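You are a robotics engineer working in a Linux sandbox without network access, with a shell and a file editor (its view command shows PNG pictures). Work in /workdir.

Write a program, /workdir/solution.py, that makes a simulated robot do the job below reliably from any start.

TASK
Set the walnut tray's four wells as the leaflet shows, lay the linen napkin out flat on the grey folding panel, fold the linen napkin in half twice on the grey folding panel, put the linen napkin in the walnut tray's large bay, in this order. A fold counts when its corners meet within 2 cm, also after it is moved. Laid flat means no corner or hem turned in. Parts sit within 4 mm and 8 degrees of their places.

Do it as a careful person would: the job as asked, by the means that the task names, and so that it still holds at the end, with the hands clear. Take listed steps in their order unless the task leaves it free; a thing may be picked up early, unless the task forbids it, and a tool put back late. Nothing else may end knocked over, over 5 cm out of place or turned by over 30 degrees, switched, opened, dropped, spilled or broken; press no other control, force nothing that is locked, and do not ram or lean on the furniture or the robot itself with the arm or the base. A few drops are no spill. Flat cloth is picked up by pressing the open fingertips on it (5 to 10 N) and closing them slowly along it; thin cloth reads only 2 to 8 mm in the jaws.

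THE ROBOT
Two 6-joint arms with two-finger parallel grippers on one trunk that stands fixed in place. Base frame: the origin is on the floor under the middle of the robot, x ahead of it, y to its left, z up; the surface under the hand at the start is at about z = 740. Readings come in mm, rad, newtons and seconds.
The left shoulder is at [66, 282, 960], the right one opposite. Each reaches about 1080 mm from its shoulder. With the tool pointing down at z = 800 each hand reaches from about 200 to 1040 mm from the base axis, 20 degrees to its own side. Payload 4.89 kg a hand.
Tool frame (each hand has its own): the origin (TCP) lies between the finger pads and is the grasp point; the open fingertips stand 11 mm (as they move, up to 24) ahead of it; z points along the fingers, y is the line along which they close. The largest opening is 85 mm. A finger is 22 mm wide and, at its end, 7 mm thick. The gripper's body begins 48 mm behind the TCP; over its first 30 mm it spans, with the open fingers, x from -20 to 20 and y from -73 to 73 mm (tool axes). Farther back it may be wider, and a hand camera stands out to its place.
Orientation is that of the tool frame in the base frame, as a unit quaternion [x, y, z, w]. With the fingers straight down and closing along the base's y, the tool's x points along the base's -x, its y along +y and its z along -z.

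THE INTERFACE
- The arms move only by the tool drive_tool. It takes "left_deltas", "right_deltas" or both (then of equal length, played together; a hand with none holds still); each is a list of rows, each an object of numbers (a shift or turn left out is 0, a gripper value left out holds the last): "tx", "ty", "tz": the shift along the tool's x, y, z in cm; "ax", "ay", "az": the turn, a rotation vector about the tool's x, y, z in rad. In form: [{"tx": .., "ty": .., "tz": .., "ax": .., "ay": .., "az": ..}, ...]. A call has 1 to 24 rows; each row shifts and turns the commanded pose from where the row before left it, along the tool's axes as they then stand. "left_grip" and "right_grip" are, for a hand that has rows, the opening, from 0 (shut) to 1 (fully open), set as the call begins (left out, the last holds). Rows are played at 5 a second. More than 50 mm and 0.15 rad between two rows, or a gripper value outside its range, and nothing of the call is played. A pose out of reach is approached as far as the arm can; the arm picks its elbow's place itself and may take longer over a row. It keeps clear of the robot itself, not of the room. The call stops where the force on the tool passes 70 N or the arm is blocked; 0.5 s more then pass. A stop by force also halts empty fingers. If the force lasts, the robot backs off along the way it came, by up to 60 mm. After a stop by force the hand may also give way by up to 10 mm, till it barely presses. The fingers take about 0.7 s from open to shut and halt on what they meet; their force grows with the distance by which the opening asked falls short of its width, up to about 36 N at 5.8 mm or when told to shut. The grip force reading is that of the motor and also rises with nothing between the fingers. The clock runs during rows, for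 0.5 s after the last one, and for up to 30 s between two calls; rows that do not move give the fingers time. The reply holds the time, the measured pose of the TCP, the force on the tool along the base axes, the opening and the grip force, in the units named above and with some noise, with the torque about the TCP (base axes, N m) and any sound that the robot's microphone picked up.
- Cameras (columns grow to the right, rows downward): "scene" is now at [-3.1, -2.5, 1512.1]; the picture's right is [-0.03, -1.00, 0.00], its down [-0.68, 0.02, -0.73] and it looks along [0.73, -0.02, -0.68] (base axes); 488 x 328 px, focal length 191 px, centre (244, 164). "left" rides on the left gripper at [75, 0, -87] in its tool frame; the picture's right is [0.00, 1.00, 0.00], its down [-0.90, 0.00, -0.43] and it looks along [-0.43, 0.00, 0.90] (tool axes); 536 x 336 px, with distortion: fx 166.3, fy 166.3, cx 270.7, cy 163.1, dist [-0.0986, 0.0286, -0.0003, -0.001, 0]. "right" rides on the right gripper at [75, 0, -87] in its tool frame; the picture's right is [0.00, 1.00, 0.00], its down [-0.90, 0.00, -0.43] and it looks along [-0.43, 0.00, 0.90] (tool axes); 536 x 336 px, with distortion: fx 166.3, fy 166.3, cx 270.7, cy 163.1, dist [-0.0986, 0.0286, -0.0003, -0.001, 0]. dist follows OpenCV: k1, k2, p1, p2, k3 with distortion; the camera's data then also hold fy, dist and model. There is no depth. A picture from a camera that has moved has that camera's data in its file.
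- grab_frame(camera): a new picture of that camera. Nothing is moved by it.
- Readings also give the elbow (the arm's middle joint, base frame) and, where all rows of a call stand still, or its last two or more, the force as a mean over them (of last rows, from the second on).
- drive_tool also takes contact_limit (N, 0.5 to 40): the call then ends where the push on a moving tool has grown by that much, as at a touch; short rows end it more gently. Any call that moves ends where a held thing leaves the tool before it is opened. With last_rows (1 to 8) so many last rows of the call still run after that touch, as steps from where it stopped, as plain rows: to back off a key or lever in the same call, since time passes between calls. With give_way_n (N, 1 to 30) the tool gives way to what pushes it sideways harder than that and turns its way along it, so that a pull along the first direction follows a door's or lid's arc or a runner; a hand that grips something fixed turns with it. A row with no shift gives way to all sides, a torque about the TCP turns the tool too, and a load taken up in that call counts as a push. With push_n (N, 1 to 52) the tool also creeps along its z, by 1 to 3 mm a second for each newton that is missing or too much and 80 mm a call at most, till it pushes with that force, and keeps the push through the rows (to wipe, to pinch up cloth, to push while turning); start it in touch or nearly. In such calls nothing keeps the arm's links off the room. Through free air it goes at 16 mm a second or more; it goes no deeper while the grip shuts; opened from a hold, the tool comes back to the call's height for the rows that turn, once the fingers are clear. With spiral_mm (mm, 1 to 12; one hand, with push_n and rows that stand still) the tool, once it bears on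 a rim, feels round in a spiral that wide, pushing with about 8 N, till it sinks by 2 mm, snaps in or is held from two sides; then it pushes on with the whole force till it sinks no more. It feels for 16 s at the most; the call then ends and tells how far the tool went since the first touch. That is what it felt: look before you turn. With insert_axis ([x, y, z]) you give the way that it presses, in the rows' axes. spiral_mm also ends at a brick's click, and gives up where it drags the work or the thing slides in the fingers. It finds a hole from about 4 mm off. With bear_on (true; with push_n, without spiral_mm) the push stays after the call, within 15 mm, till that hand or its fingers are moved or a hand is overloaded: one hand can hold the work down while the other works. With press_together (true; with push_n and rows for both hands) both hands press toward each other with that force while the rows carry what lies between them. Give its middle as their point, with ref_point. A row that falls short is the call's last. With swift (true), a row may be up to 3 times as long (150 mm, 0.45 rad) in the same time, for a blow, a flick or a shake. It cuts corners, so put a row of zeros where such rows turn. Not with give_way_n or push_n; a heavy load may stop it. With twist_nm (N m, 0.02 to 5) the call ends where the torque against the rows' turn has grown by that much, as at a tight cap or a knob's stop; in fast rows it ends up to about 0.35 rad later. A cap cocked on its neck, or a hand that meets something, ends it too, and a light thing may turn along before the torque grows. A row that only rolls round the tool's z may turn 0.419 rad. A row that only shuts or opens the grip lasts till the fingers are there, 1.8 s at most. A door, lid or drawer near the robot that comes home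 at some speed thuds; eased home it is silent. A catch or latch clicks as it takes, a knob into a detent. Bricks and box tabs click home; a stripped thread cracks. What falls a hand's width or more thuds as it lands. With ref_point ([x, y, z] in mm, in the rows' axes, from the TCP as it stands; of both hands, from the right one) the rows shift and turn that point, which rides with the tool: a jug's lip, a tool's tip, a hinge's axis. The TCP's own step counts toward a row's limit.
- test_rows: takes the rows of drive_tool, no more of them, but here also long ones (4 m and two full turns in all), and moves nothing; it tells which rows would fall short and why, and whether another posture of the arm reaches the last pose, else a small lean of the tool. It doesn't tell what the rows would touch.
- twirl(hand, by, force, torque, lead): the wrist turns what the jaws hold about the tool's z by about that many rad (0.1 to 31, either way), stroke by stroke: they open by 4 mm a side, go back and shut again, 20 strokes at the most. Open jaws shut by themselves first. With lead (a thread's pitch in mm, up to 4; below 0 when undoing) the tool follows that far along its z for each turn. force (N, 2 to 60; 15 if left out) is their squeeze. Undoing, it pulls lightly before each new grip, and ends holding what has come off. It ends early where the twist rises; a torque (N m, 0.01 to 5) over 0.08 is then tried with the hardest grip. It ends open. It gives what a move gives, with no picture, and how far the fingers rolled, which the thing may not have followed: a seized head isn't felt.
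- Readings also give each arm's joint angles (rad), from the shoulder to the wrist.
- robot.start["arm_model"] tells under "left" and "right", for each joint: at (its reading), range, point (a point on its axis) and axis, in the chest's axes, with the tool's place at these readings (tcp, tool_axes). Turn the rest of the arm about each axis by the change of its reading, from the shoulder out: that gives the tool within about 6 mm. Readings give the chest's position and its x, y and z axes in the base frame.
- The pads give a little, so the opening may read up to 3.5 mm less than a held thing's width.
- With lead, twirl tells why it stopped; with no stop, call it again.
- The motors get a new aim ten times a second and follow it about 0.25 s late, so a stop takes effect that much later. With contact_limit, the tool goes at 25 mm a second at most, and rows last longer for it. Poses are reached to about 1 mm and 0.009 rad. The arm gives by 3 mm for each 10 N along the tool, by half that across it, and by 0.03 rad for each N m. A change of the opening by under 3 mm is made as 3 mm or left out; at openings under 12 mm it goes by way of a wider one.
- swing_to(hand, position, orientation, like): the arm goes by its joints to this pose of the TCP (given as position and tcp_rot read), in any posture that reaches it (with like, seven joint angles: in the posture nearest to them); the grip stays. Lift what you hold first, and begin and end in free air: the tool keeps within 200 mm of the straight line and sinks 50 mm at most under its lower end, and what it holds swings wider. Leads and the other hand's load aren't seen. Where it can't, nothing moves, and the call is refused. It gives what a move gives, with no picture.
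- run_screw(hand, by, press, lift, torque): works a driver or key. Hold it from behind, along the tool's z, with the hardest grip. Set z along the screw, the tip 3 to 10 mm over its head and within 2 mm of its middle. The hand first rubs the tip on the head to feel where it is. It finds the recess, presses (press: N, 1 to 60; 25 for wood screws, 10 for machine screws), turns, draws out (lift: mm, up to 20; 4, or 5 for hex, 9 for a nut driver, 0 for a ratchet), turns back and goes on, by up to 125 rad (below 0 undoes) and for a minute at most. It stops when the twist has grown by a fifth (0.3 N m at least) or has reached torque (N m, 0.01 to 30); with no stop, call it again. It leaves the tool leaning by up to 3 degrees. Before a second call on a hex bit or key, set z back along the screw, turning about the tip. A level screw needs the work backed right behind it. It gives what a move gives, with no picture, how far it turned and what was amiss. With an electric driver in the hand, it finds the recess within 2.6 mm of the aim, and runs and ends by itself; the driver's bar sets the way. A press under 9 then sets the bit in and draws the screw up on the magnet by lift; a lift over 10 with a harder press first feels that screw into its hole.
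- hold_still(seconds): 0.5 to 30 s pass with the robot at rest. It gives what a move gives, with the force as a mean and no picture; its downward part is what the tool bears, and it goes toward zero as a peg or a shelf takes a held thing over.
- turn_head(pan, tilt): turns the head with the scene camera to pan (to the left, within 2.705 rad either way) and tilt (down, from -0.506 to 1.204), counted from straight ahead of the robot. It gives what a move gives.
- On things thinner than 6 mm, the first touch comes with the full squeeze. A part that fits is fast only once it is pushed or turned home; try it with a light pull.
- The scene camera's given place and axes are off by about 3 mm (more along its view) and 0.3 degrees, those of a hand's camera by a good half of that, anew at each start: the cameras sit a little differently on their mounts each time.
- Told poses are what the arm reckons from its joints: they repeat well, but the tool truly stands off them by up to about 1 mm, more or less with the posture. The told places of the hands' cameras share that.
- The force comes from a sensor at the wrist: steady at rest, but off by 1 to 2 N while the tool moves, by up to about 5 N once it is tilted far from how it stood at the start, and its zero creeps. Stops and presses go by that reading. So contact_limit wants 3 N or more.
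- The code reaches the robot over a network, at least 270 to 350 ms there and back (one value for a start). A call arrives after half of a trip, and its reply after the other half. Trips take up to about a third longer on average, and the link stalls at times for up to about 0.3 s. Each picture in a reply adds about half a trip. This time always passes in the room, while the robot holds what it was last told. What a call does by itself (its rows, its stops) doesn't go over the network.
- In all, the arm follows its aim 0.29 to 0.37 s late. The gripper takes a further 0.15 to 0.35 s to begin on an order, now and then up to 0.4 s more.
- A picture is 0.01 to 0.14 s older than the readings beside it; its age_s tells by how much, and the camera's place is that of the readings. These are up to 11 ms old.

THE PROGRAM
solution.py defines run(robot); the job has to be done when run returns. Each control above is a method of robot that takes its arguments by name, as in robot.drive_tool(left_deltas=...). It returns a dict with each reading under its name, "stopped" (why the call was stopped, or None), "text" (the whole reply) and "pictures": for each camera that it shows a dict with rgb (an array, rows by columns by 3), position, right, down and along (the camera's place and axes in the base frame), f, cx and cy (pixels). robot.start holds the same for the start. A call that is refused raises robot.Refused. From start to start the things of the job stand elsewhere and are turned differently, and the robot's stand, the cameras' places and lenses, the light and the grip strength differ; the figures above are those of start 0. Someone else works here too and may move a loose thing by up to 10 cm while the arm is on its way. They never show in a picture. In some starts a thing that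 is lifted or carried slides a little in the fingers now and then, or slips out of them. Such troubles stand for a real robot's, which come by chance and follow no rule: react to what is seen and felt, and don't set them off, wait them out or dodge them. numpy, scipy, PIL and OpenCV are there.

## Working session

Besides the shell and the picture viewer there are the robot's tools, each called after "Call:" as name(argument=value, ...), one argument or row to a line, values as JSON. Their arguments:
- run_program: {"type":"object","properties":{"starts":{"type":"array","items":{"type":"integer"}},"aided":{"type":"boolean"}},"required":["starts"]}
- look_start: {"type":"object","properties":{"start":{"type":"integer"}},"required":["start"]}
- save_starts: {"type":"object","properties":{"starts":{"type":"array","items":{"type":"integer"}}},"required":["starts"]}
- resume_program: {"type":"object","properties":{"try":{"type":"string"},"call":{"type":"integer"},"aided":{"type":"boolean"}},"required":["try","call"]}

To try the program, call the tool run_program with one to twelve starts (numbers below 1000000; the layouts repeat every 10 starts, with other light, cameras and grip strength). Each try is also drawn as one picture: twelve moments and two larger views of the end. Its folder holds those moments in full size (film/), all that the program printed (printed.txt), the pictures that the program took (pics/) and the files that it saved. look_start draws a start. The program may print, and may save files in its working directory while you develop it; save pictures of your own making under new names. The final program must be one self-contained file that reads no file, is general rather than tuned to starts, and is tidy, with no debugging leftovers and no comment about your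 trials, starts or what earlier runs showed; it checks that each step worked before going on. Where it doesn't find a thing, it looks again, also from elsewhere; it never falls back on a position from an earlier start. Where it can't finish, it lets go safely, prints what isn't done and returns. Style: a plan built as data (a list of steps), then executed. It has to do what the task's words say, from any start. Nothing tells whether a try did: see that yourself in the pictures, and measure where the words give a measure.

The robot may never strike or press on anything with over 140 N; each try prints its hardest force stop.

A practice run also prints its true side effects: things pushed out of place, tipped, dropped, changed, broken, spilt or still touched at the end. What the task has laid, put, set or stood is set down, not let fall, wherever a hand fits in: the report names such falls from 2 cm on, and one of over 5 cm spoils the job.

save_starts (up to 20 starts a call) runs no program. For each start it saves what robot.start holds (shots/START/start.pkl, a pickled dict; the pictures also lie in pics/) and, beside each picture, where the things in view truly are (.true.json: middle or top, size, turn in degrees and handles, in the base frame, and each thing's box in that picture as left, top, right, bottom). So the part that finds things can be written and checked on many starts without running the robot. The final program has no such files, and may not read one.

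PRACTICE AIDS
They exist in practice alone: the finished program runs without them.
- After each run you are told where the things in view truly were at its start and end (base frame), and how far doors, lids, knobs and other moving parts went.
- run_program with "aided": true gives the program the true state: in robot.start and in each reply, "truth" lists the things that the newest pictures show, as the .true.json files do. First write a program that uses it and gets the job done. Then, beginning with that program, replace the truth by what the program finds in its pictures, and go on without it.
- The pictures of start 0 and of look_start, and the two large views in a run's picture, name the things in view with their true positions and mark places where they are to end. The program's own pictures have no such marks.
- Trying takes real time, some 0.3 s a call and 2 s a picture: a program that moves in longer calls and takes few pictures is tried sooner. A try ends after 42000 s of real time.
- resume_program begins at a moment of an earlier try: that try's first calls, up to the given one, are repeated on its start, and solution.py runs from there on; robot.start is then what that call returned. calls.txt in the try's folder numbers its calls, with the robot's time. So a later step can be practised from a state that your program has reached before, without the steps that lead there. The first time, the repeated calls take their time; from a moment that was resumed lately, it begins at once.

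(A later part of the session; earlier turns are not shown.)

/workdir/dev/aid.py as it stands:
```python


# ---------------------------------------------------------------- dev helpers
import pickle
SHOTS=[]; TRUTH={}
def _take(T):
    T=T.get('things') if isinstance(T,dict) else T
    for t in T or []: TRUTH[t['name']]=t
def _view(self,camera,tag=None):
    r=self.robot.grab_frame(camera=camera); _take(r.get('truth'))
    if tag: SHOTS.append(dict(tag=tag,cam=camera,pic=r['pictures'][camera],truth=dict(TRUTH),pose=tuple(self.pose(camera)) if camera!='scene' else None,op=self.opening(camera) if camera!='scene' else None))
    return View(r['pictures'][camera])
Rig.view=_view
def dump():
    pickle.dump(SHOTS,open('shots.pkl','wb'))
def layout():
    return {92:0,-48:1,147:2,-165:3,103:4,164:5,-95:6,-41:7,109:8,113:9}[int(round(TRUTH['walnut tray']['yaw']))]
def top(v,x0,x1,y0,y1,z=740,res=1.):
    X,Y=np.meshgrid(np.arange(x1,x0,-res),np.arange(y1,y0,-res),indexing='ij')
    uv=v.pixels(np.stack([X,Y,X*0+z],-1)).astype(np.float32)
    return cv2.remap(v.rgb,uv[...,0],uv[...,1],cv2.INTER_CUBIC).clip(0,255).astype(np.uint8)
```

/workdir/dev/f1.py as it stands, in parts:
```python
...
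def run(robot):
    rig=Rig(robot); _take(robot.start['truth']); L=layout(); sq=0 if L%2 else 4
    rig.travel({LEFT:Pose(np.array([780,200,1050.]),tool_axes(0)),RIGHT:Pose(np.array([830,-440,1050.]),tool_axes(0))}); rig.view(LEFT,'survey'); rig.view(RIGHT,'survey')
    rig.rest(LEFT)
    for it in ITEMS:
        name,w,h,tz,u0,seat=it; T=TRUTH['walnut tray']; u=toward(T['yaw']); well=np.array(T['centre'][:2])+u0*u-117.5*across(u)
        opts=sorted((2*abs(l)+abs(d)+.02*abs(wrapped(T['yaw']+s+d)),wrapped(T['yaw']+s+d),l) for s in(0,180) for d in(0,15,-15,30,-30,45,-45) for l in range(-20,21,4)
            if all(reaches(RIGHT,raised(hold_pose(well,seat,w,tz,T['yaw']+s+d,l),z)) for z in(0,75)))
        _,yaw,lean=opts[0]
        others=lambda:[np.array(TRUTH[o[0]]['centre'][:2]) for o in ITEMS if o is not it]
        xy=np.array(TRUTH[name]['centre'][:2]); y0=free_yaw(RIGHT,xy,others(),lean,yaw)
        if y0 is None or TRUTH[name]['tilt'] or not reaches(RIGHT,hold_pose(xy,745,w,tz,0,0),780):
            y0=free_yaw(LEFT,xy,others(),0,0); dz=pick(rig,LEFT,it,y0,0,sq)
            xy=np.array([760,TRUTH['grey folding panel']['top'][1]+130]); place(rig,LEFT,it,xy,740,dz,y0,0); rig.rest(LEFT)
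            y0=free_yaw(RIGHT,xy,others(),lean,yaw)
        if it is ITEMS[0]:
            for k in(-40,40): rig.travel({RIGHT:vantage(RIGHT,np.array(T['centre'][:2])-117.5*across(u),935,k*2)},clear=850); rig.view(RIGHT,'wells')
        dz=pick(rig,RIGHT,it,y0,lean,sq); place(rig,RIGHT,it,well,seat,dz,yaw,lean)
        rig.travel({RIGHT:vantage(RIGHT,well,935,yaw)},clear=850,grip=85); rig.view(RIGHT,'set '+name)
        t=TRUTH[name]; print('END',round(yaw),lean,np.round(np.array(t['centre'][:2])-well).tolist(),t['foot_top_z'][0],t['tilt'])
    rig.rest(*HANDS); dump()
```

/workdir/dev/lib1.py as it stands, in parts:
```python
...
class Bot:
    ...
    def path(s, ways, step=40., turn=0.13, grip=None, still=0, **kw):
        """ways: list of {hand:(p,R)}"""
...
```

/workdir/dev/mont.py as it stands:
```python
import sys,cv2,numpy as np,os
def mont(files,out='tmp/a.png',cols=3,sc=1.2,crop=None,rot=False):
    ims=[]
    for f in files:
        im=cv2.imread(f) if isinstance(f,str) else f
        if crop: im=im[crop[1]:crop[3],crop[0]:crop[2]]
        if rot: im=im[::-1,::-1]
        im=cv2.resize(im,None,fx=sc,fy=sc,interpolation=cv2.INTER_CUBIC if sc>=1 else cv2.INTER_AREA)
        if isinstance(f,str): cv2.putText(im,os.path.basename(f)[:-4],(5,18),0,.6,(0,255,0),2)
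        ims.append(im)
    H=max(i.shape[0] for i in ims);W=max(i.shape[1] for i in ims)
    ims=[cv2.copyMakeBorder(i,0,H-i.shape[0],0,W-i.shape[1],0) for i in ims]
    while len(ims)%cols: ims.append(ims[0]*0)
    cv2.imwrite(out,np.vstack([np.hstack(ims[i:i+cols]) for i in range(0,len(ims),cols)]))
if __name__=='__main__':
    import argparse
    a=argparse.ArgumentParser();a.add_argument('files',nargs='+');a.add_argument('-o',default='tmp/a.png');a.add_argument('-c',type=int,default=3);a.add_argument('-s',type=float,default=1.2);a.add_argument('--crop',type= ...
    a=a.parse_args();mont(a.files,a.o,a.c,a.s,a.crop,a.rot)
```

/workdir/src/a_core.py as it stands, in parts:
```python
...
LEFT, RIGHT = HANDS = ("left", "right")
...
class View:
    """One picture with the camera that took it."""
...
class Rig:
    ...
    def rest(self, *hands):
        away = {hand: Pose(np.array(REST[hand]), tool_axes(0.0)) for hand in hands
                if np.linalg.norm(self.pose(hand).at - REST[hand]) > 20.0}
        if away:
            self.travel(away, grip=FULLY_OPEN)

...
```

Call:
run_program(
  starts=[30,31,33,34,37,39],
  aided=true,
)

```text
start 30: the program crashed; ended at 0 s after 0 calls; force stops 0; side effects: none; picture: runs/014_start30/film.png
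truly, at the start (base frame, mm): walnut tray middle [814.0, -429.0, 748.0], turned 92.0 degrees; espresso tumbler middle [742.0, 311.0, 773.0], turned -92.0 degrees; mousse glass middle [641.0, 291.0, 771.0], turned -137.0 degrees; fluted cake middle [738.0, 148.0, 765.0], turned -48.0 degrees; pistachio macaron middle [805.0, 165.0, 756.0], turned -179.0 degrees; raspberry macaron middle [764.0, 431.0, 751.0], turned -95.0 degrees; linen napkin middle [1008.0, 349.0, 749.0], its own corners [[986.0, 214.0, 741.0], [872.0, 244.0, 742.0], [1000.0, 499.0, 777.0], [1082.0, 463.0, 741.0]], 45% lying open; grey folding panel top [830.0, -100.0, 740.0], turned 0.0 degrees; walnut tray's large bay top [776.0, -431.0, 747.0], turned 92.0 degrees; slate platter middle [730.0, 215.0, 742.0], turned -90.0 degrees
truly, at the end (base frame, mm): walnut tray middle [814.0, -429.0, 748.0], turned 92.0 degrees; espresso tumbler middle [742.0, 311.0, 773.0], turned -92.0 degrees; mousse glass middle [641.0, 291.0, 771.0], turned -137.0 degrees; fluted cake middle [738.0, 148.0, 765.0], turned -48.0 degrees; pistachio macaron middle [805.0, 165.0, 756.0], turned -179.0 degrees; raspberry macaron middle [764.0, 431.0, 751.0], turned -95.0 degrees; linen napkin middle [1008.0, 349.0, 749.0], its own corners [[986.0, 214.0, 741.0], [872.0, 244.0, 742.0], [1000.0, 499.0, 777.0], [1082.0, 463.0, 741.0]], 45% lying open; grey folding panel top [830.0, -100.0, 740.0], turned 0.0 degrees; walnut tray's large bay top [776.0, -431.0, 747.0], turned 92.0 degrees; slate platter middle [730.0, 215.0, 742.0], turned -90.0 degrees
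Traceback (most recent call last):
  File "solution.py", line 261, in run
    rig.travel({LEFT:Pose(np.array([780,200,1050.]),tool_axes(0)),RIGHT:Pose(np.array([830,-440,1050.]),tool_axes(0))}); rig.view(LEFT,'survey'); rig.view(RIGHT,'survey')
    ~~~~~~~~~~^^^^^^^^^^^^^^^^^^^^^^^^^^^^^^^^^^^^^^^^^^^^^^^^^^^^^^^^^^^^^^^^^^^^^^^^^^^^^^^^^^^^^^^^^^^^^^^^^^^^^^^^^
  File "solution.py", line 191, in travel
    stop = self.follow([lifted(goals)] * low + [goals], **how)
                       ~~~~~~~~~~~~~~~~^~~~~
TypeError: can't multiply sequence by non-int of type 'numpy.bool'

start 31: the program crashed; ended at 0 s after 0 calls; force stops 0; side effects: none; picture: runs/014_start31/film.png
truly, at the start (base frame, mm): walnut tray middle [846.0, -443.0, 748.0], turned -48.0 degrees; espresso tumbler middle [787.0, 299.0, 768.0], turned -165.0 degrees; mousse glass middle [602.0, 34.0, 769.0], turned 90.0 degrees; fluted cake middle [635.0, 100.0, 765.0], turned -130.0 degrees; pistachio macaron middle [720.0, 43.0, 756.0], turned -65.0 degrees; raspberry macaron middle [702.0, 174.0, 756.0], turned -157.0 degrees; linen napkin middle [991.0, 209.0, 748.0], its own corners [[961.0, 67.0, 741.0], [845.0, 124.0, 742.0], [969.0, 378.0, 741.0], [1105.0, 307.0, 741.0]], 48% lying open; grey folding panel top [830.0, -200.0, 740.0], turned 0.0 degrees; walnut tray's large bay top [874.0, -417.0, 747.0], turned -48.0 degrees; slate platter middle [718.0, 116.0, 742.0], turned -94.0 degrees
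truly, at the end (base frame, mm): walnut tray middle [846.0, -443.0, 748.0], turned -48.0 degrees; espresso tumbler middle [787.0, 299.0, 768.0], turned -165.0 degrees; mousse glass middle [602.0, 34.0, 769.0], turned 90.0 degrees; fluted cake middle [635.0, 100.0, 765.0], turned -130.0 degrees; pistachio macaron middle [720.0, 43.0, 756.0], turned -65.0 degrees; raspberry macaron middle [702.0, 174.0, 756.0], turned -157.0 degrees; linen napkin middle [991.0, 209.0, 748.0], its own corners [[961.0, 67.0, 741.0], [845.0, 124.0, 742.0], [969.0, 378.0, 741.0], [1105.0, 307.0, 741.0]], 48% lying open; grey folding panel top [830.0, -200.0, 740.0], turned 0.0 degrees; walnut tray's large bay top [874.0, -417.0, 747.0], turned -48.0 degrees; slate platter middle [718.0, 116.0, 742.0], turned -94.0 degrees
Traceback (most recent call last):
  File "solution.py", line 261, in run
    rig.travel({LEFT:Pose(np.array([780,200,1050.]),tool_axes(0)),RIGHT:Pose(np.array([830,-440,1050.]),tool_axes(0))}); rig.view(LEFT,'survey'); rig.view(RIGHT,'survey')
    ~~~~~~~~~~^^^^^^^^^^^^^^^^^^^^^^^^^^^^^^^^^^^^^^^^^^^^^^^^^^^^^^^^^^^^^^^^^^^^^^^^^^^^^^^^^^^^^^^^^^^^^^^^^^^^^^^^^
  File "solution.py", line 191, in travel
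    stop = self.follow([lifted(goals)] * low + [goals], **how)
                       ~~~~~~~~~~~~~~~~^~~~~
TypeError: can't multiply sequence by non-int of type 'numpy.bool'

start 33: the program crashed; ended at 0 s after 0 calls; force stops 0; side effects: none; picture: runs/014_start33/film.png
truly, at the start (base frame, mm): walnut tray middle [772.0, -373.0, 748.0], turned -165.0 degrees; espresso tumbler middle [630.0, 159.0, 773.0], turned -65.0 degrees; mousse glass middle [868.0, 385.0, 766.0], turned -80.0 degrees; fluted cake middle [795.0, 299.0, 765.0], turned -19.0 degrees; pistachio macaron middle [800.0, 197.0, 756.0], turned 2.0 degrees; raspberry macaron middle [770.0, 423.0, 751.0], turned -126.0 degrees; linen napkin middle [999.0, 253.0, 750.0], its own corners [[973.0, 112.0, 741.0], [855.0, 163.0, 742.0], [1002.0, 404.0, 778.0], [1095.0, 357.0, 741.0]], 44% lying open; grey folding panel top [830.0, -100.0, 740.0], turned 0.0 degrees; walnut tray's large bay top [782.0, -410.0, 747.0], turned -165.0 degrees; slate platter middle [715.0, 230.0, 742.0], turned -90.0 degrees
truly, at the end (base frame, mm): walnut tray middle [772.0, -373.0, 748.0], turned -165.0 degrees; espresso tumbler middle [630.0, 159.0, 773.0], turned -65.0 degrees; mousse glass middle [868.0, 385.0, 766.0], turned -80.0 degrees; fluted cake middle [795.0, 299.0, 765.0], turned -19.0 degrees; pistachio macaron middle [800.0, 197.0, 756.0], turned 2.0 degrees; raspberry macaron middle [770.0, 423.0, 751.0], turned -126.0 degrees; linen napkin middle [999.0, 253.0, 750.0], its own corners [[973.0, 112.0, 741.0], [855.0, 163.0, 742.0], [1002.0, 404.0, 778.0], [1095.0, 357.0, 741.0]], 44% lying open; grey folding panel top [830.0, -100.0, 740.0], turned 0.0 degrees;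 walnut tray's large bay top [782.0, -410.0, 747.0], turned -165.0 degrees; slate platter middle [715.0, 230.0, 742.0], turned -90.0 degrees
Traceback (most recent call last):
  File "solution.py", line 261, in run
    rig.travel({LEFT:Pose(np.array([780,200,1050.]),tool_axes(0)),RIGHT:Pose(np.array([830,-440,1050.]),tool_axes(0))}); rig.view(LEFT,'survey'); rig.view(RIGHT,'survey')
    ~~~~~~~~~~^^^^^^^^^^^^^^^^^^^^^^^^^^^^^^^^^^^^^^^^^^^^^^^^^^^^^^^^^^^^^^^^^^^^^^^^^^^^^^^^^^^^^^^^^^^^^^^^^^^^^^^^^
  File "solution.py", line 191, in travel
    stop = self.follow([lifted(goals)] * low + [goals], **how)
                       ~~~~~~~~~~~~~~~~^~~~~
TypeError: can't multiply sequence by non-int of type 'numpy.bool'

start 34: the program crashed; ended at 0 s after 0 calls; force stops 0; side effects: none; picture: runs/014_start34/film.png
truly, at the start (base frame, mm): walnut tray middle [831.0, -428.0, 748.0], turned 103.0 degrees; espresso tumbler middle [789.0, 310.0, 773.0], turned 23.0 degrees; mousse glass middle [645.0, 137.0, 771.0], turned 39.0 degrees; fluted cake middle [797.0, 220.0, 765.0], turned 148.0 degrees; pistachio macaron middle [643.0, 223.0, 756.0], turned 111.0 degrees; raspberry macaron middle [724.0, 409.0, 751.0], turned 125.0 degrees; linen napkin middle [983.0, 324.0, 749.0], its own corners [[999.0, 182.0, 741.0], [868.0, 201.0, 742.0], [905.0, 474.0, 741.0], [1053.0, 450.0, 741.0]], 48% lying open; grey folding panel top [830.0, -100.0, 740.0], turned 0.0 degrees; walnut tray's large bay top [794.0, -437.0, 747.0], turned 103.0 degrees; slate platter middle [716.0, 220.0, 742.0], turned -95.0 degrees
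truly, at the end (base frame, mm): walnut tray middle [831.0, -428.0, 748.0], turned 103.0 degrees; espresso tumbler middle [789.0, 310.0, 773.0], turned 23.0 degrees; mousse glass middle [645.0, 137.0, 771.0], turned 39.0 degrees; fluted cake middle [797.0, 220.0, 765.0], turned 148.0 degrees; pistachio macaron middle [643.0, 223.0, 756.0], turned 111.0 degrees; raspberry macaron middle [724.0, 409.0, 751.0], turned 125.0 degrees; linen napkin middle [983.0, 324.0, 749.0], its own corners [[999.0, 182.0, 741.0], [868.0, 201.0, 742.0], [905.0, 474.0, 741.0], [1053.0, 450.0, 741.0]], 48% lying open; grey folding panel top [830.0, -100.0, 740.0], turned 0.0 degrees; walnut tray's large bay top [794.0, -437.0, 747.0], turned 103.0 degrees; slate platter middle [716.0, 220.0, 742.0], turned -95.0 degrees
Traceback (most recent call last):
  File "solution.py", line 261, in run
    rig.travel({LEFT:Pose(np.array([780,200,1050.]),tool_axes(0)),RIGHT:Pose(np.array([830,-440,1050.]),tool_axes(0))}); rig.view(LEFT,'survey'); rig.view(RIGHT,'survey')
    ~~~~~~~~~~^^^^^^^^^^^^^^^^^^^^^^^^^^^^^^^^^^^^^^^^^^^^^^^^^^^^^^^^^^^^^^^^^^^^^^^^^^^^^^^^^^^^^^^^^^^^^^^^^^^^^^^^^
  File "solution.py", line 191, in travel
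    stop = self.follow([lifted(goals)] * low + [goals], **how)
                       ~~~~~~~~~~~~~~~~^~~~~
TypeError: can't multiply sequence by non-int of type 'numpy.bool'

start 37: the program crashed; ended at 0 s after 0 calls; force stops 0; side effects: none; picture: runs/014_start37/film.png
truly, at the start (base frame, mm): walnut tray middle [810.0, -435.0, 748.0], turned -41.0 degrees; espresso tumbler middle [857.0, 275.0, 768.0], turned -41.0 degrees; mousse glass middle [633.0, 32.0, 769.0], turned 148.0 degrees; fluted cake middle [757.0, 32.0, 765.0], turned 88.0 degrees; pistachio macaron middle [604.0, 108.0, 754.0], turned -10.0 degrees; raspberry macaron middle [753.0, 128.0, 756.0], turned 7.0 degrees; linen napkin middle [999.0, 136.0, 748.0], its own corners [[973.0, 1.0, 741.0], [862.0, 36.0, 742.0], [950.0, 297.0, 741.0], [1085.0, 242.0, 741.0]], 48% lying open; grey folding panel top [830.0, -200.0, 740.0], turned 0.0 degrees; walnut tray's large bay top [835.0, -406.0, 747.0], turned -41.0 degrees; slate platter middle [716.0, 140.0, 742.0], turned -94.0 degrees
truly, at the end (base frame, mm): walnut tray middle [810.0, -435.0, 748.0], turned -41.0 degrees; espresso tumbler middle [857.0, 275.0, 768.0], turned -41.0 degrees; mousse glass middle [633.0, 32.0, 769.0], turned 148.0 degrees; fluted cake middle [757.0, 32.0, 765.0], turned 88.0 degrees; pistachio macaron middle [604.0, 108.0, 754.0], turned -10.0 degrees; raspberry macaron middle [753.0, 128.0, 756.0], turned 7.0 degrees; linen napkin middle [999.0, 136.0, 748.0], its own corners [[973.0, 1.0, 741.0], [862.0, 36.0, 742.0], [950.0, 297.0, 741.0], [1085.0, 242.0, 741.0]], 48% lying open; grey folding panel top [830.0, -200.0, 740.0], turned 0.0 degrees; walnut tray's large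 bay top [835.0, -406.0, 747.0], turned -41.0 degrees; slate platter middle [716.0, 140.0, 742.0], turned -94.0 degrees
Traceback (most recent call last):
  File "solution.py", line 261, in run
    rig.travel({LEFT:Pose(np.array([780,200,1050.]),tool_axes(0)),RIGHT:Pose(np.array([830,-440,1050.]),tool_axes(0))}); rig.view(LEFT,'survey'); rig.view(RIGHT,'survey')
    ~~~~~~~~~~^^^^^^^^^^^^^^^^^^^^^^^^^^^^^^^^^^^^^^^^^^^^^^^^^^^^^^^^^^^^^^^^^^^^^^^^^^^^^^^^^^^^^^^^^^^^^^^^^^^^^^^^^
  File "solution.py", line 191, in travel
    stop = self.follow([lifted(goals)] * low + [goals], **how)
                       ~~~~~~~~~~~~~~~~^~~~~
TypeError: can't multiply sequence by non-int of type 'numpy.bool'

start 39: the program crashed; ended at 0 s after 0 calls; force stops 0; side effects: none; picture: runs/014_start39/film.png
truly, at the start (base frame, mm): walnut tray middle [842.0, -484.0, 748.0], turned 113.0 degrees; espresso tumbler middle [660.0, 376.0, 772.0], turned 55.0 degrees; mousse glass middle [790.0, 420.0, 766.0], turned -88.0 degrees; fluted cake middle [619.0, 277.0, 764.0], turned -73.0 degrees; pistachio macaron middle [748.0, 249.0, 756.0], turned -48.0 degrees; raspberry macaron middle [638.0, 191.0, 756.0], turned 59.0 degrees; linen napkin middle [1016.0, 359.0, 750.0], its own corners [[1024.0, 215.0, 741.0], [899.0, 247.0, 741.0], [954.0, 509.0, 768.0], [1092.0, 484.0, 741.0]], 43% lying open; grey folding panel top [830.0, -50.0, 740.0], turned 0.0 degrees; walnut tray's large bay top [807.0, -499.0, 747.0], turned 113.0 degrees; slate platter middle [728.0, 264.0, 742.0], turned -92.0 degrees
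truly, at the end (base frame, mm): walnut tray middle [842.0, -484.0, 748.0], turned 113.0 degrees; espresso tumbler middle [660.0, 376.0, 772.0], turned 55.0 degrees; mousse glass middle [790.0, 420.0, 766.0], turned -88.0 degrees; fluted cake middle [619.0, 277.0, 764.0], turned -73.0 degrees; pistachio macaron middle [748.0, 249.0, 756.0], turned -48.0 degrees; raspberry macaron middle [638.0, 191.0, 756.0], turned 59.0 degrees; linen napkin middle [1016.0, 359.0, 750.0], its own corners [[1024.0, 215.0, 741.0], [899.0, 247.0, 741.0], [954.0, 509.0, 768.0], [1092.0, 484.0, 741.0]], 43% lying open; grey folding panel top [830.0, -50.0, 740.0], turned 0.0 degrees; walnut tray's large bay top [807.0, -499.0, 747.0], turned 113.0 degrees; slate platter middle [728.0, 264.0, 742.0], turned -92.0 degrees
Traceback (most recent call last):
  File "solution.py", line 261, in run
    rig.travel({LEFT:Pose(np.array([780,200,1050.]),tool_axes(0)),RIGHT:Pose(np.array([830,-440,1050.]),tool_axes(0))}); rig.view(LEFT,'survey'); rig.view(RIGHT,'survey')
    ~~~~~~~~~~^^^^^^^^^^^^^^^^^^^^^^^^^^^^^^^^^^^^^^^^^^^^^^^^^^^^^^^^^^^^^^^^^^^^^^^^^^^^^^^^^^^^^^^^^^^^^^^^^^^^^^^^^
  File "solution.py", line 191, in travel
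    stop = self.follow([lifted(goals)] * low + [goals], **how)
                       ~~~~~~~~~~~~~~~~^~~~~
TypeError: can't multiply sequence by non-int of type 'numpy.bool'
```

```bash
cd /workdir && sed -i 's/stop = self.follow(\[lifted(goals)\] \* low + \[goals\], \*\*how)/stop = self.follow([lifted(goals), goals] if low else [goals], **how)/' src/a_core.py && cat > dev/mock.py <<'E'
"""kinematic mock: python3 dev/mock.py [layouts]; catches python errors, reach problems"""
import sys,pickle,json,glob,os,copy,numpy as np,runpy
from scipy.spatial.transform import Rotation as Rot
class Refused(Exception): pass
class Mock:
    Refused=Refused
    def __init__(s,n,G):
        s.G=G; s.start=pickle.load(open(f'/workdir/shots/{n}/start.pkl','rb'))
        s.T=json.load(open(glob.glob(f'/workdir/shots/{n}/pics/*scene*.true.json')[0]))['things']; s.start['truth']=s.T
        s.st={k:v for k,v in s.start.items() if k not in('pictures',)}; s.t=0; s.n=0; s.warn=set()
    def drive_tool(s,**a):
        json.dumps(a); s.n+=1; L=set()
        for h in('left','right'):
            if h+'_deltas' not in a: continue
            rows=a[h+'_deltas']; assert 1<=len(rows)<=24; L.add(len(rows))
            p=np.array(s.st[h+'_position']); R=Rot.from_quat(s.st[h+'_tcp_rot']).as_matrix()
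            for r in rows:
                d=np.array([r.get(k,0) for k in('tx','ty','tz')])*10; w=np.array([r.get(k,0) for k in('ax','ay','az')])
                assert np.linalg.norm(d)<=50.01 and np.linalg.norm(w)<=.1501,(d,w)
                p=p+R@d; R=R@Rot.from_rotvec(w).as_matrix()
                sp=s.G['posture'](h,s.G['Pose'](p,R))
                if (sp[0]>811 or abs(sp[1])>173) and s.n not in s.warn: s.warn.add(s.n); print('  !!reach call',s.n,h,np.round(p),np.round(sp))
            s.st[h+'_position']=list(p); s.st[h+'_tcp_rot']=list(Rot.from_matrix(R).as_quat())
            if h+'_grip' in a: assert 0<=a[h+'_grip']<=1; s.st[h+'_opening']=max(a[h+'_grip']*85,2)
        assert len(L)==1; s.t+=L.pop()*.2+.85; s.st['clock']=s.t
        return dict(s.st)
    def grab_frame(s,camera):
        s.t+=.5; return dict(pictures={camera:s.start['pictures'][camera]},truth=s.T,stopped=None)
    def __getattr__(s,k): return lambda **a: dict(s.st)
if __name__=='__main__':
    os.makedirs('/workdir/tmp/m',exist_ok=True); G=runpy.run_path('/workdir/solution.py'); os.chdir('/workdir/tmp/m')
    import io,contextlib
    for n in [int(x) for x in sys.argv[1:]] or range(10):
        m=Mock(n,G); f=io.StringIO()
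        with contextlib.redirect_stdout(f): G['run'](m)
        print(n,'calls',m.n,'t',round(m.t),*[l for l in f.getvalue().split('\n') if '!!' in l][:4])
E
cat src/a_core.py dev/aid.py dev/f1.py > solution.py; python3 dev/mock.py
```

```text
Traceback (most recent call last):
  File "/workdir/dev/mock.py", line 35, in <module>
    with contextlib.redirect_stdout(f): G['run'](m)
                                        ~~~~~~~~^^^
  File "/workdir/solution.py", line 276, in run
    dz=pick(rig,RIGHT,it,y0,lean,sq); place(rig,RIGHT,it,well,seat,dz,yaw,lean)
  File "/workdir/solution.py", line 243, in pick
    rig.travel({hand:vantage(hand,xy,935,yaw)},grip=85,clear=850); rig.view(hand,'pick '+name)
    ~~~~~~~~~~^^^^^^^^^^^^^^^^^^^^^^^^^^^^^^^^^^^^^^^^^^^^^^^^^^^
  File "/workdir/solution.py", line 190, in travel
    low = min(pose.at[2] for pose in goals.values()) < clear
          ~~~^^^^^^^^^^^^^^^^^^^^^^^^^^^^^^^^^^^^^^^
  File "/workdir/solution.py", line 190, in <genexpr>
    low = min(pose.at[2] for pose in goals.values()) < clear
              ^^^^^^^
AttributeError: 'NoneType' object has no attribute 'at'
```

```bash
cd /workdir && python3 - <<'E'
s=open('dev/mock.py').read()
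s=s.replace("""            if h+'_grip' in a: assert""","""            hd=s.__dict__.setdefault('held',{})
            if h in hd and a.get(h+'_grip',0)*85>hd[h]['size'][0]+4: hd.pop(h)
            if h in hd: hd[h]['centre'][:2]=[float(x) for x in p[:2]]; hd[h]['tilt']=0
            elif h+'_grip' in a and p[2]<830:
                for t in s.T:
                    if 'size' in t and 'centre' in t and t['size'][0]<60 and np.hypot(*(p[:2]-t['centre'][:2]))<10 and a[h+'_grip']*85<t['size'][0]: hd[h]=t
            if h+'_grip' in a: assert""").replace("truth=s.T,","truth=copy.deepcopy(s.T),")
open('dev/mock.py','w').write(s)
s=open('dev/f1.py').read()
s=s.replace("740,dz,y0,0); rig.rest(LEFT)","740,dz,y0,0); rig.rest(LEFT); TRUTH[name]=dict(TRUTH[name],centre=list(xy))")
open('dev/f1.py','w').write(s)
E
cat src/a_core.py dev/aid.py dev/f1.py > solution.py; python3 dev/mock.py
```

```text
0 calls 121 t 254
1 calls 93 t 198
2 calls 93 t 196
3 calls 119 t 235
4 calls 107 t 225
5 calls 106 t 220
6 calls 93 t 193
7 calls 119 t 245
8 calls 119 t 244
9 calls 120 t 250
```

Call:
run_program(
  starts=[30,31,33,34,37,39],
  aided=true,
)

```text
start 30: the program ran to its end; ended at 289 s after 157 calls; force stops 0; side effects: none; picture: runs/015_start30/film.png
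truly, at the start (base frame, mm): walnut tray middle [814.0, -429.0, 748.0], turned 92.0 degrees; espresso tumbler middle [742.0, 311.0, 773.0], turned -92.0 degrees; mousse glass middle [641.0, 291.0, 771.0], turned -137.0 degrees; fluted cake middle [738.0, 148.0, 765.0], turned -48.0 degrees; pistachio macaron middle [805.0, 165.0, 756.0], turned -179.0 degrees; raspberry macaron middle [764.0, 431.0, 751.0], turned -95.0 degrees; linen napkin middle [1008.0, 349.0, 749.0], its own corners [[986.0, 214.0, 741.0], [872.0, 244.0, 742.0], [1000.0, 499.0, 777.0], [1082.0, 463.0, 741.0]], 45% lying open; grey folding panel top [830.0, -100.0, 740.0], turned 0.0 degrees; walnut tray's large bay top [776.0, -431.0, 747.0], turned 92.0 degrees; slate platter middle [730.0, 215.0, 742.0], turned -90.0 degrees
truly, at the end (base frame, mm): walnut tray middle [814.0, -429.0, 748.0], turned 92.0 degrees; espresso tumbler middle [935.0, -520.0, 775.0], turned -89.0 degrees; mousse glass middle [933.0, -454.0, 773.0], turned -136.0 degrees; fluted cake middle [931.0, -393.0, 767.0], turned 36.0 degrees; pistachio macaron middle [929.0, -331.0, 758.0], turned -176.0 degrees; raspberry macaron middle [929.0, -332.0, 781.0], turned -94.0 degrees; linen napkin middle [1008.0, 349.0, 749.0], its own corners [[986.0, 214.0, 741.0], [872.0, 244.0, 742.0], [1000.0, 499.0, 777.0], [1082.0, 463.0, 741.0]], 45% lying open; grey folding panel top [830.0, -100.0, 740.0], turned 0.0 degrees; walnut tray's large bay top [776.0, -431.0, 747.0], turned 92.0 degrees; slate platter middle [730.0, 215.0, 742.0], turned -90.0 degrees
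espr l op 55.1 5.1 55.1  | dz [0.6, -0.5, -0.2] 1.0 | espr r op 54.0 3.6 54.0  | dz [-0.2, -0.3, 0.2] 1.0 | END -88 0 [0.0, -2.0] 747.0 0
mous l op 45.1 5.2 45.1  | dz [-0.1, -0.3, 0.2] 1.0 | mous r op 45.1 4.7 45.1  | dz [0.5, -0.0, 0.7] 1.1 | END -88 0 [1.0, -0.0] 747.0 0
flut r op 38.9 0.6 38.9  | dz [0.1, 0.2, -2.2] 0.0 | END -88 0 [1.0, -1.0] 747.0 0
pist l op 44.0 6.5 44.0  | dz [0.4, -0.1, -0.6] 0.9 | pist r op 44.0 6.5 44.0  | dz [0.5, 0.5, -0.5] 1.5 | END -88 0 [1.0, 0.0] 747.0 0
rasp l op 43.5 6.1 43.5  | dz [-0.1, 0.1, -0.3] 0.8 | rasp r op 43.5 5.8 43.5  | dz [0.3, -0.2, -0.3] 1.7 | END -88 0 [1.0, -1.0] 770.0 0

start 31: the program ran to its end; ended at 228 s after 123 calls; force stops 0; side effects: gourmand canele broken; gourmand macaron broken; gourmand macaron top broken; picture: runs/015_start31/film.png
truly, at the start (base frame, mm): walnut tray middle [846.0, -443.0, 748.0], turned -48.0 degrees; espresso tumbler middle [787.0, 299.0, 768.0], turned -165.0 degrees; mousse glass middle [602.0, 34.0, 769.0], turned 90.0 degrees; fluted cake middle [635.0, 100.0, 765.0], turned -130.0 degrees; pistachio macaron middle [720.0, 43.0, 756.0], turned -65.0 degrees; raspberry macaron middle [702.0, 174.0, 756.0], turned -157.0 degrees; linen napkin middle [991.0, 209.0, 748.0], its own corners [[961.0, 67.0, 741.0], [845.0, 124.0, 742.0], [969.0, 378.0, 741.0], [1105.0, 307.0, 741.0]], 48% lying open; grey folding panel top [830.0, -200.0, 740.0], turned 0.0 degrees; walnut tray's large bay top [874.0, -417.0, 747.0], turned -48.0 degrees; slate platter middle [718.0, 116.0, 742.0], turned -94.0 degrees
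truly, at the end (base frame, mm): walnut tray middle [846.0, -443.0, 748.0], turned -48.0 degrees; espresso tumbler middle [695.0, -452.0, 775.0], turned -163.0 degrees; mousse glass middle [739.0, -500.0, 773.0], turned 91.0 degrees; fluted cake middle [781.0, -545.0, 767.0], turned -98.0 degrees; pistachio macaron middle [3200.0, 5000.0, -59989.0], turned -65.0 degrees; raspberry macaron middle [4200.0, 5000.0, -59989.0], turned -157.0 degrees; linen napkin middle [991.0, 209.0, 748.0], its own corners [[961.0, 67.0, 741.0], [845.0, 124.0, 742.0], [969.0, 378.0, 741.0], [1105.0, 307.0, 741.0]], 48% lying open; grey folding panel top [830.0, -200.0, 740.0], turned 0.0 degrees; walnut tray's large bay top [874.0, -417.0, 747.0], turned -48.0 degrees; slate platter middle [718.0, 116.0, 742.0], turned -94.0 degrees
espr l op 55.2 28.5 55.2  | dz [0.2, -0.1, 0.6] 1.2 | espr r op 55.2 28.5 55.2  | dz [-0.8, -0.5, -0.1] 0.8 | END -48 0 [-1.0, 0.0] 747.0 0
mous l op 45.2 27.6 45.2  | STOP stopped in row 5 (left hand): the held thing left the tool; the commanded pose is now the measured one
dz [-2.5, 0.5, -8.4] 1.2 | mous r op 45.2 28.5 45.2  | dz [0.0, 0.1, 0.6] 1.2 | END -48 0 [-0.0, 0.0] 747.0 0
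flut r op 23.6 22.3 19.6  | dz [0.5, 0.8, 0.9] 1.1 | END -48 0 [1.0, 1.0] 747.0 0
pist r op 13.2 28.9 13.2  | dz [0.2, -0.2, 0.4] 1.1 | END -48 0 [2379.0, 5591.0] -60000.0 0
rasp r op 24.0 29.2 24.0  | dz [0.6, -0.2, -7.4] 0.3 | END -48 0 [3379.0, 5591.0] -60000.0 1

start 33: the program ran to its end; ended at 340 s after 219 calls; force stops 0; side effects: gourmand canele broken; gourmand macaron broken; gourmand macaron top broken; picture: runs/015_start33/film.png
truly, at the start (base frame, mm): walnut tray middle [772.0, -373.0, 748.0], turned -165.0 degrees; espresso tumbler middle [630.0, 159.0, 773.0], turned -65.0 degrees; mousse glass middle [868.0, 385.0, 766.0], turned -80.0 degrees; fluted cake middle [795.0, 299.0, 765.0], turned -19.0 degrees; pistachio macaron middle [800.0, 197.0, 756.0], turned 2.0 degrees; raspberry macaron middle [770.0, 423.0, 751.0], turned -126.0 degrees; linen napkin middle [999.0, 253.0, 750.0], its own corners [[973.0, 112.0, 741.0], [855.0, 163.0, 742.0], [1002.0, 404.0, 778.0], [1095.0, 357.0, 741.0]], 44% lying open; grey folding panel top [830.0, -100.0, 740.0], turned 0.0 degrees; walnut tray's large bay top [782.0, -410.0, 747.0], turned -165.0 degrees; slate platter middle [715.0, 230.0, 742.0], turned -90.0 degrees
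truly, at the end (base frame, mm): walnut tray middle [772.0, -374.0, 748.0], turned -165.0 degrees; espresso tumbler middle [832.0, -236.0, 775.0], turned -60.0 degrees; mousse glass middle [769.0, -253.0, 773.0], turned -73.0 degrees; fluted cake middle [713.0, -28.0, 760.0], turned -27.0 degrees; pistachio macaron middle [3200.0, 5100.0, -59989.0], turned 2.0 degrees; raspberry macaron middle [4200.0, 5100.0, -59989.0], turned -126.0 degrees; linen napkin middle [999.0, 253.0, 750.0], its own corners [[973.0, 112.0, 741.0], [855.0, 162.0, 742.0], [1002.0, 404.0, 778.0], [1095.0, 357.0, 741.0]], 44% lying open; grey folding panel top [830.0, -100.0, 740.0], turned 0.0 degrees; walnut tray's large bay top [782.0, -411.0, 747.0], turned -165.0 degrees; slate platter middle [714.0, 230.0, 742.0], turned -90.0 degrees
espr r op 54.4 36.5 54.4  | dz [0.6, 0.1, -0.1] 0.8 | END 15 0 [1.0, 0.0] 747.0 0
mous l op 44.6 36.0 44.6  | dz [0.4, 0.6, -4.7] 0.4 | mous r op 45.4 36.9 45.4  | dz [0.1, -0.1, -0.1] 0.7 | END 15 0 [-1.0, -1.0] 747.0 0
flut l op 22.7 31.2 20.2  | dz [-0.1, 0.0, 4.1] 0.3 | flut r op 0.0 26.3 0.0  | dz [0.7, -0.7, -7.3] 0.4 | END 15 0 [3.0, 240.0] 740.0 0
pist l op 20.5 36.7 20.5  | dz [0.2, 0.0, -0.3] 0.2 | pist r op 0.0 27.2 0.0  | dz [0.2, 0.2, -4.6] 1.1 | END 15 0 [2549.0, 5385.0] -60000.0 0
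rasp l op 22.3 36.7 22.3  | dz [0.0, 0.1, -0.6] 0.0 | rasp r op 0.0 29.6 0.0  | dz [-0.4, -0.7, -8.0] 1.0 | END 15 0 [3549.0, 5385.0] -60000.0 1

start 34: the program crashed; ended at 47 s after 25 calls; force stops 0; side effects: none; picture: runs/015_start34/film.png
truly, at the start (base frame, mm): walnut tray middle [831.0, -428.0, 748.0], turned 103.0 degrees; espresso tumbler middle [789.0, 310.0, 773.0], turned 23.0 degrees; mousse glass middle [645.0, 137.0, 771.0], turned 39.0 degrees; fluted cake middle [797.0, 220.0, 765.0], turned 148.0 degrees; pistachio macaron middle [643.0, 223.0, 756.0], turned 111.0 degrees; raspberry macaron middle [724.0, 409.0, 751.0], turned 125.0 degrees; linen napkin middle [983.0, 324.0, 749.0], its own corners [[999.0, 182.0, 741.0], [868.0, 201.0, 742.0], [905.0, 474.0, 741.0], [1053.0, 450.0, 741.0]], 48% lying open; grey folding panel top [830.0, -100.0, 740.0], turned 0.0 degrees; walnut tray's large bay top [794.0, -437.0, 747.0], turned 103.0 degrees; slate platter middle [716.0, 220.0, 742.0], turned -95.0 degrees
truly, at the end (base frame, mm): walnut tray middle [831.0, -428.0, 748.0], turned 103.0 degrees; espresso tumbler middle [788.0, 308.0, 773.0], turned 21.0 degrees; mousse glass middle [645.0, 137.0, 771.0], turned 39.0 degrees; fluted cake middle [797.0, 220.0, 765.0], turned 148.0 degrees; pistachio macaron middle [643.0, 223.0, 756.0], turned 111.0 degrees; raspberry macaron middle [724.0, 409.0, 751.0], turned 125.0 degrees; linen napkin middle [983.0, 324.0, 749.0], its own corners [[999.0, 182.0, 741.0], [868.0, 201.0, 742.0], [905.0, 474.0, 741.0], [1053.0, 450.0, 741.0]], 48% lying open; grey folding panel top [830.0, -100.0, 740.0], turned 0.0 degrees; walnut tray's large bay top [794.0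, -437.0, 747.0], turned 103.0 degrees; leaflet middle [1145.0, -243.0, 873.0], turned -85.0 degrees; slate platter middle [716.0, 220.0, 742.0], turned -95.0 degrees
espr l op 55.3 5.0 51.1 stopped in row 4 (left hand): the held thing left the tool; the commanded pose is now the measured one | dz [-0.3, 0.5, -7.5] 0.2 | Traceback (most recent call last):
  File "<frozen runpy>", line 203, in _run_module_as_main
  File "<frozen runpy>", line 88, in _run_code
  File "solution.py", line 276, in run
    dz=pick(rig,RIGHT,it,y0,lean,sq); place(rig,RIGHT,it,well,seat,dz,yaw,lean)
  File "solution.py", line 243, in pick
    rig.travel({hand:vantage(hand,xy,935,yaw)},grip=85,clear=850); rig.view(hand,'pick '+name)
    ~~~~~~~~~~^^^^^^^^^^^^^^^^^^^^^^^^^^^^^^^^^^^^^^^^^^^^^^^^^^^
  File "solution.py", line 190, in travel
    low = min(pose.at[2] for pose in goals.values()) < clear
          ~~~^^^^^^^^^^^^^^^^^^^^^^^^^^^^^^^^^^^^^^^
  File "solution.py", line 190, in <genexpr>
    low = min(pose.at[2] for pose in goals.values()) < clear
              ^^^^^^^
AttributeError: 'NoneType' object has no attribute 'at'

start 37: the program ran to its end; ended at 276 s after 155 calls; force stops 0; side effects: gourmand canele broken; gourmand macaron top broken; picture: runs/015_start37/film.png
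truly, at the start (base frame, mm): walnut tray middle [810.0, -435.0, 748.0], turned -41.0 degrees; espresso tumbler middle [857.0, 275.0, 768.0], turned -41.0 degrees; mousse glass middle [633.0, 32.0, 769.0], turned 148.0 degrees; fluted cake middle [757.0, 32.0, 765.0], turned 88.0 degrees; pistachio macaron middle [604.0, 108.0, 754.0], turned -10.0 degrees; raspberry macaron middle [753.0, 128.0, 756.0], turned 7.0 degrees; linen napkin middle [999.0, 136.0, 748.0], its own corners [[973.0, 1.0, 741.0], [862.0, 36.0, 742.0], [950.0, 297.0, 741.0], [1085.0, 242.0, 741.0]], 48% lying open; grey folding panel top [830.0, -200.0, 740.0], turned 0.0 degrees; walnut tray's large bay top [835.0, -406.0, 747.0], turned -41.0 degrees; slate platter middle [716.0, 140.0, 742.0], turned -94.0 degrees
truly, at the end (base frame, mm): walnut tray middle [810.0, -435.0, 748.0], turned -41.0 degrees; espresso tumbler middle [673.0, -55.0, 768.0], turned -42.0 degrees; mousse glass middle [711.0, -504.0, 776.0], turned 150.0 degrees; fluted cake middle [757.0, -545.0, 767.0], turned 84.0 degrees; pistachio macaron middle [803.0, -585.0, 758.0], turned -10.0 degrees; raspberry macaron middle [4200.0, 5000.0, -59989.0], turned 8.0 degrees; linen napkin middle [999.0, 136.0, 748.0], its own corners [[973.0, 1.0, 741.0], [862.0, 36.0, 742.0], [950.0, 297.0, 741.0], [1085.0, 242.0, 741.0]], 48% lying open; grey folding panel top [830.0, -200.0, 740.0], turned 0.0 degrees; walnut tray's large bay top [835.0, -406.0, 747.0], turned -41.0 degrees; slate platter middle [716.0, 140.0, 742.0], turned -94.0 degrees
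espr l op 55.4 20.8 55.4  | dz [0.1, -0.2, -0.7] 0.9 | espr r op 0.0 16.5 0.0  | dz [-0.3, -0.1, -7.4] 0.4 | END -41 0 [11.0, 407.0] 740.0 0
mous l op 44.9 20.2 44.9  | dz [0.1, -0.7, 0.3] 0.7 | mous r op 44.9 20.3 44.9  | dz [1.0, 2.3, 5.2] 1.8 | END -41 0 [-0.0, 1.0] 746.0 9
flut l op 30.0 15.9 28.5  | dz [0.0, -0.1, -0.7] 0.4 | flut r op 26.9 20.7 24.6  | dz [0.8, -0.1, 10.8] 1.0 | END -41 0 [-0.0, 0.0] 747.0 0
pist l op 43.3 20.6 43.3  | dz [-0.3, -0.4, 2.2] 0.9 | pist r op 43.7 20.8 43.7  | dz [0.1, -0.7, 0.2] 1.0 | END -41 0 [-0.0, 0.0] 747.0 0
rasp r op 15.2 20.6 15.2  | dz [0.2, 0.0, 2.0] 1.2 | END -41 0 [3397.0, 5585.0] -60000.0 1

start 39: the program ran to its end; ended at 289 s after 156 calls; force stops 0; side effects: gourmand canele broken; gourmand macaron top broken; picture: runs/015_start39/film.png
truly, at the start (base frame, mm): walnut tray middle [842.0, -484.0, 748.0], turned 113.0 degrees; espresso tumbler middle [660.0, 376.0, 772.0], turned 55.0 degrees; mousse glass middle [790.0, 420.0, 766.0], turned -88.0 degrees; fluted cake middle [619.0, 277.0, 764.0], turned -73.0 degrees; pistachio macaron middle [748.0, 249.0, 756.0], turned -48.0 degrees; raspberry macaron middle [638.0, 191.0, 756.0], turned 59.0 degrees; linen napkin middle [1016.0, 359.0, 750.0], its own corners [[1024.0, 215.0, 741.0], [899.0, 247.0, 741.0], [954.0, 509.0, 768.0], [1092.0, 484.0, 741.0]], 43% lying open; grey folding panel top [830.0, -50.0, 740.0], turned 0.0 degrees; walnut tray's large bay top [807.0, -499.0, 747.0], turned 113.0 degrees; slate platter middle [728.0, 264.0, 742.0], turned -92.0 degrees
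truly, at the end (base frame, mm): walnut tray middle [842.0, -484.0, 748.0], turned 113.0 degrees; espresso tumbler middle [987.0, -524.0, 775.0], turned 62.0 degrees; mousse glass middle [962.0, -465.0, 773.0], turned -76.0 degrees; fluted cake middle [937.0, -408.0, 767.0], turned -72.0 degrees; pistachio macaron middle [913.0, -352.0, 758.0], turned -45.0 degrees; raspberry macaron middle [4200.0, 5150.0, -59989.0], turned 59.0 degrees; linen napkin middle [1016.0, 359.0, 750.0], its own corners [[1024.0, 215.0, 741.0], [899.0, 247.0, 741.0], [954.0, 509.0, 768.0], [1092.0, 484.0, 741.0]], 43% lying open; grey folding panel top [830.0, -50.0, 740.0], turned 0.0 degrees; walnut tray's large bay top [807.0, -499.0, 747.0], turned 113.0 degrees; slate platter middle [728.0, 264.0, 742.0], turned -92.0 degrees
espr l op 54.4 21.9 54.4  | dz [0.3, 0.5, -0.2] 0.1 | espr r op 54.1 22.1 54.1  | dz [0.2, -0.2, -0.4] 1.3 | END -67 20 [0.0, 0.0] 747.0 0
mous l op 45.1 21.9 45.1  | dz [-0.8, 0.0, -6.3] 0.1 | mous r op 44.8 22.0 44.5  | dz [0.1, 0.2, 0.7] 1.3 | END -67 4 [1.0, -0.0] 747.0 0
flut l op 28.5 20.0 25.3  | dz [0.2, 0.2, 4.8] -0.2 | flut r op 24.3 18.5 24.3  | dz [-0.2, -0.2, 0.6] 1.8 | END -67 0 [-0.0, 0.0] 747.0 0
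pist l op 44.0 21.3 44.0  | dz [0.1, -0.3, 0.2] -0.1 | pist r op 44.0 22.1 44.0  | dz [0.1, -0.2, -0.1] 1.2 | END -67 0 [-1.0, 0.0] 747.0 0
rasp r op 25.9 20.9 25.9  | dz [-0.0, -0.1, 0.2] 1.6 | END -67 0 [3286.0, 5502.0] -60000.0 0
```

```bash
cd /workdir
cat > dev/ld.py <<'E'
import sys,pickle,glob,runpy,numpy as np,cv2
sys.path.insert(0,'/workdir/dev')
from mont import mont
def load(*files):
    G={}; exec(''.join(open('/workdir/'+f).read() for f in files),G); return G
def shots(pat):
    for d in sorted(glob.glob(f'/workdir/runs/{pat}/shots.pkl')):
        for s in pickle.load(open(d,'rb')): s['run']=d.split('/')[-2]; yield s
def lab(im,t):
    im=np.ascontiguousarray(im); cv2.putText(im,t,(3,12),0,.4,(0,255,0),1); return im
E
python3 - <<'E'
import sys; sys.path.insert(0,'dev')
from ld import *
globals().update(load('src/a_core.py','dev/aid.py'))
ims=[]
for pat in ('015_start30','015_start37'):
  for kind in ('pick','low','set'):
    for s in shots(pat):
        if s['tag'].startswith(kind) and s['cam']=='right':
            n=s['tag'].split(' ',1)[1]; v=View(s['pic']); c=s['truth'][n]['centre']
            if kind=='low': im=s['pic']['rgb'][::-1,::-1][70:230,185:345]
            else: im=top(v,c[0]-40,c[0]+40,c[1]-40,c[1]+40,z=s['truth'][n]['foot_top_z'][1]-5,res=.5)
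            ims.append(lab(im[...,::-1],s['tag'][:9]))
mont(ims,cols=10,sc=1)
E
```

```text
(no output)
```

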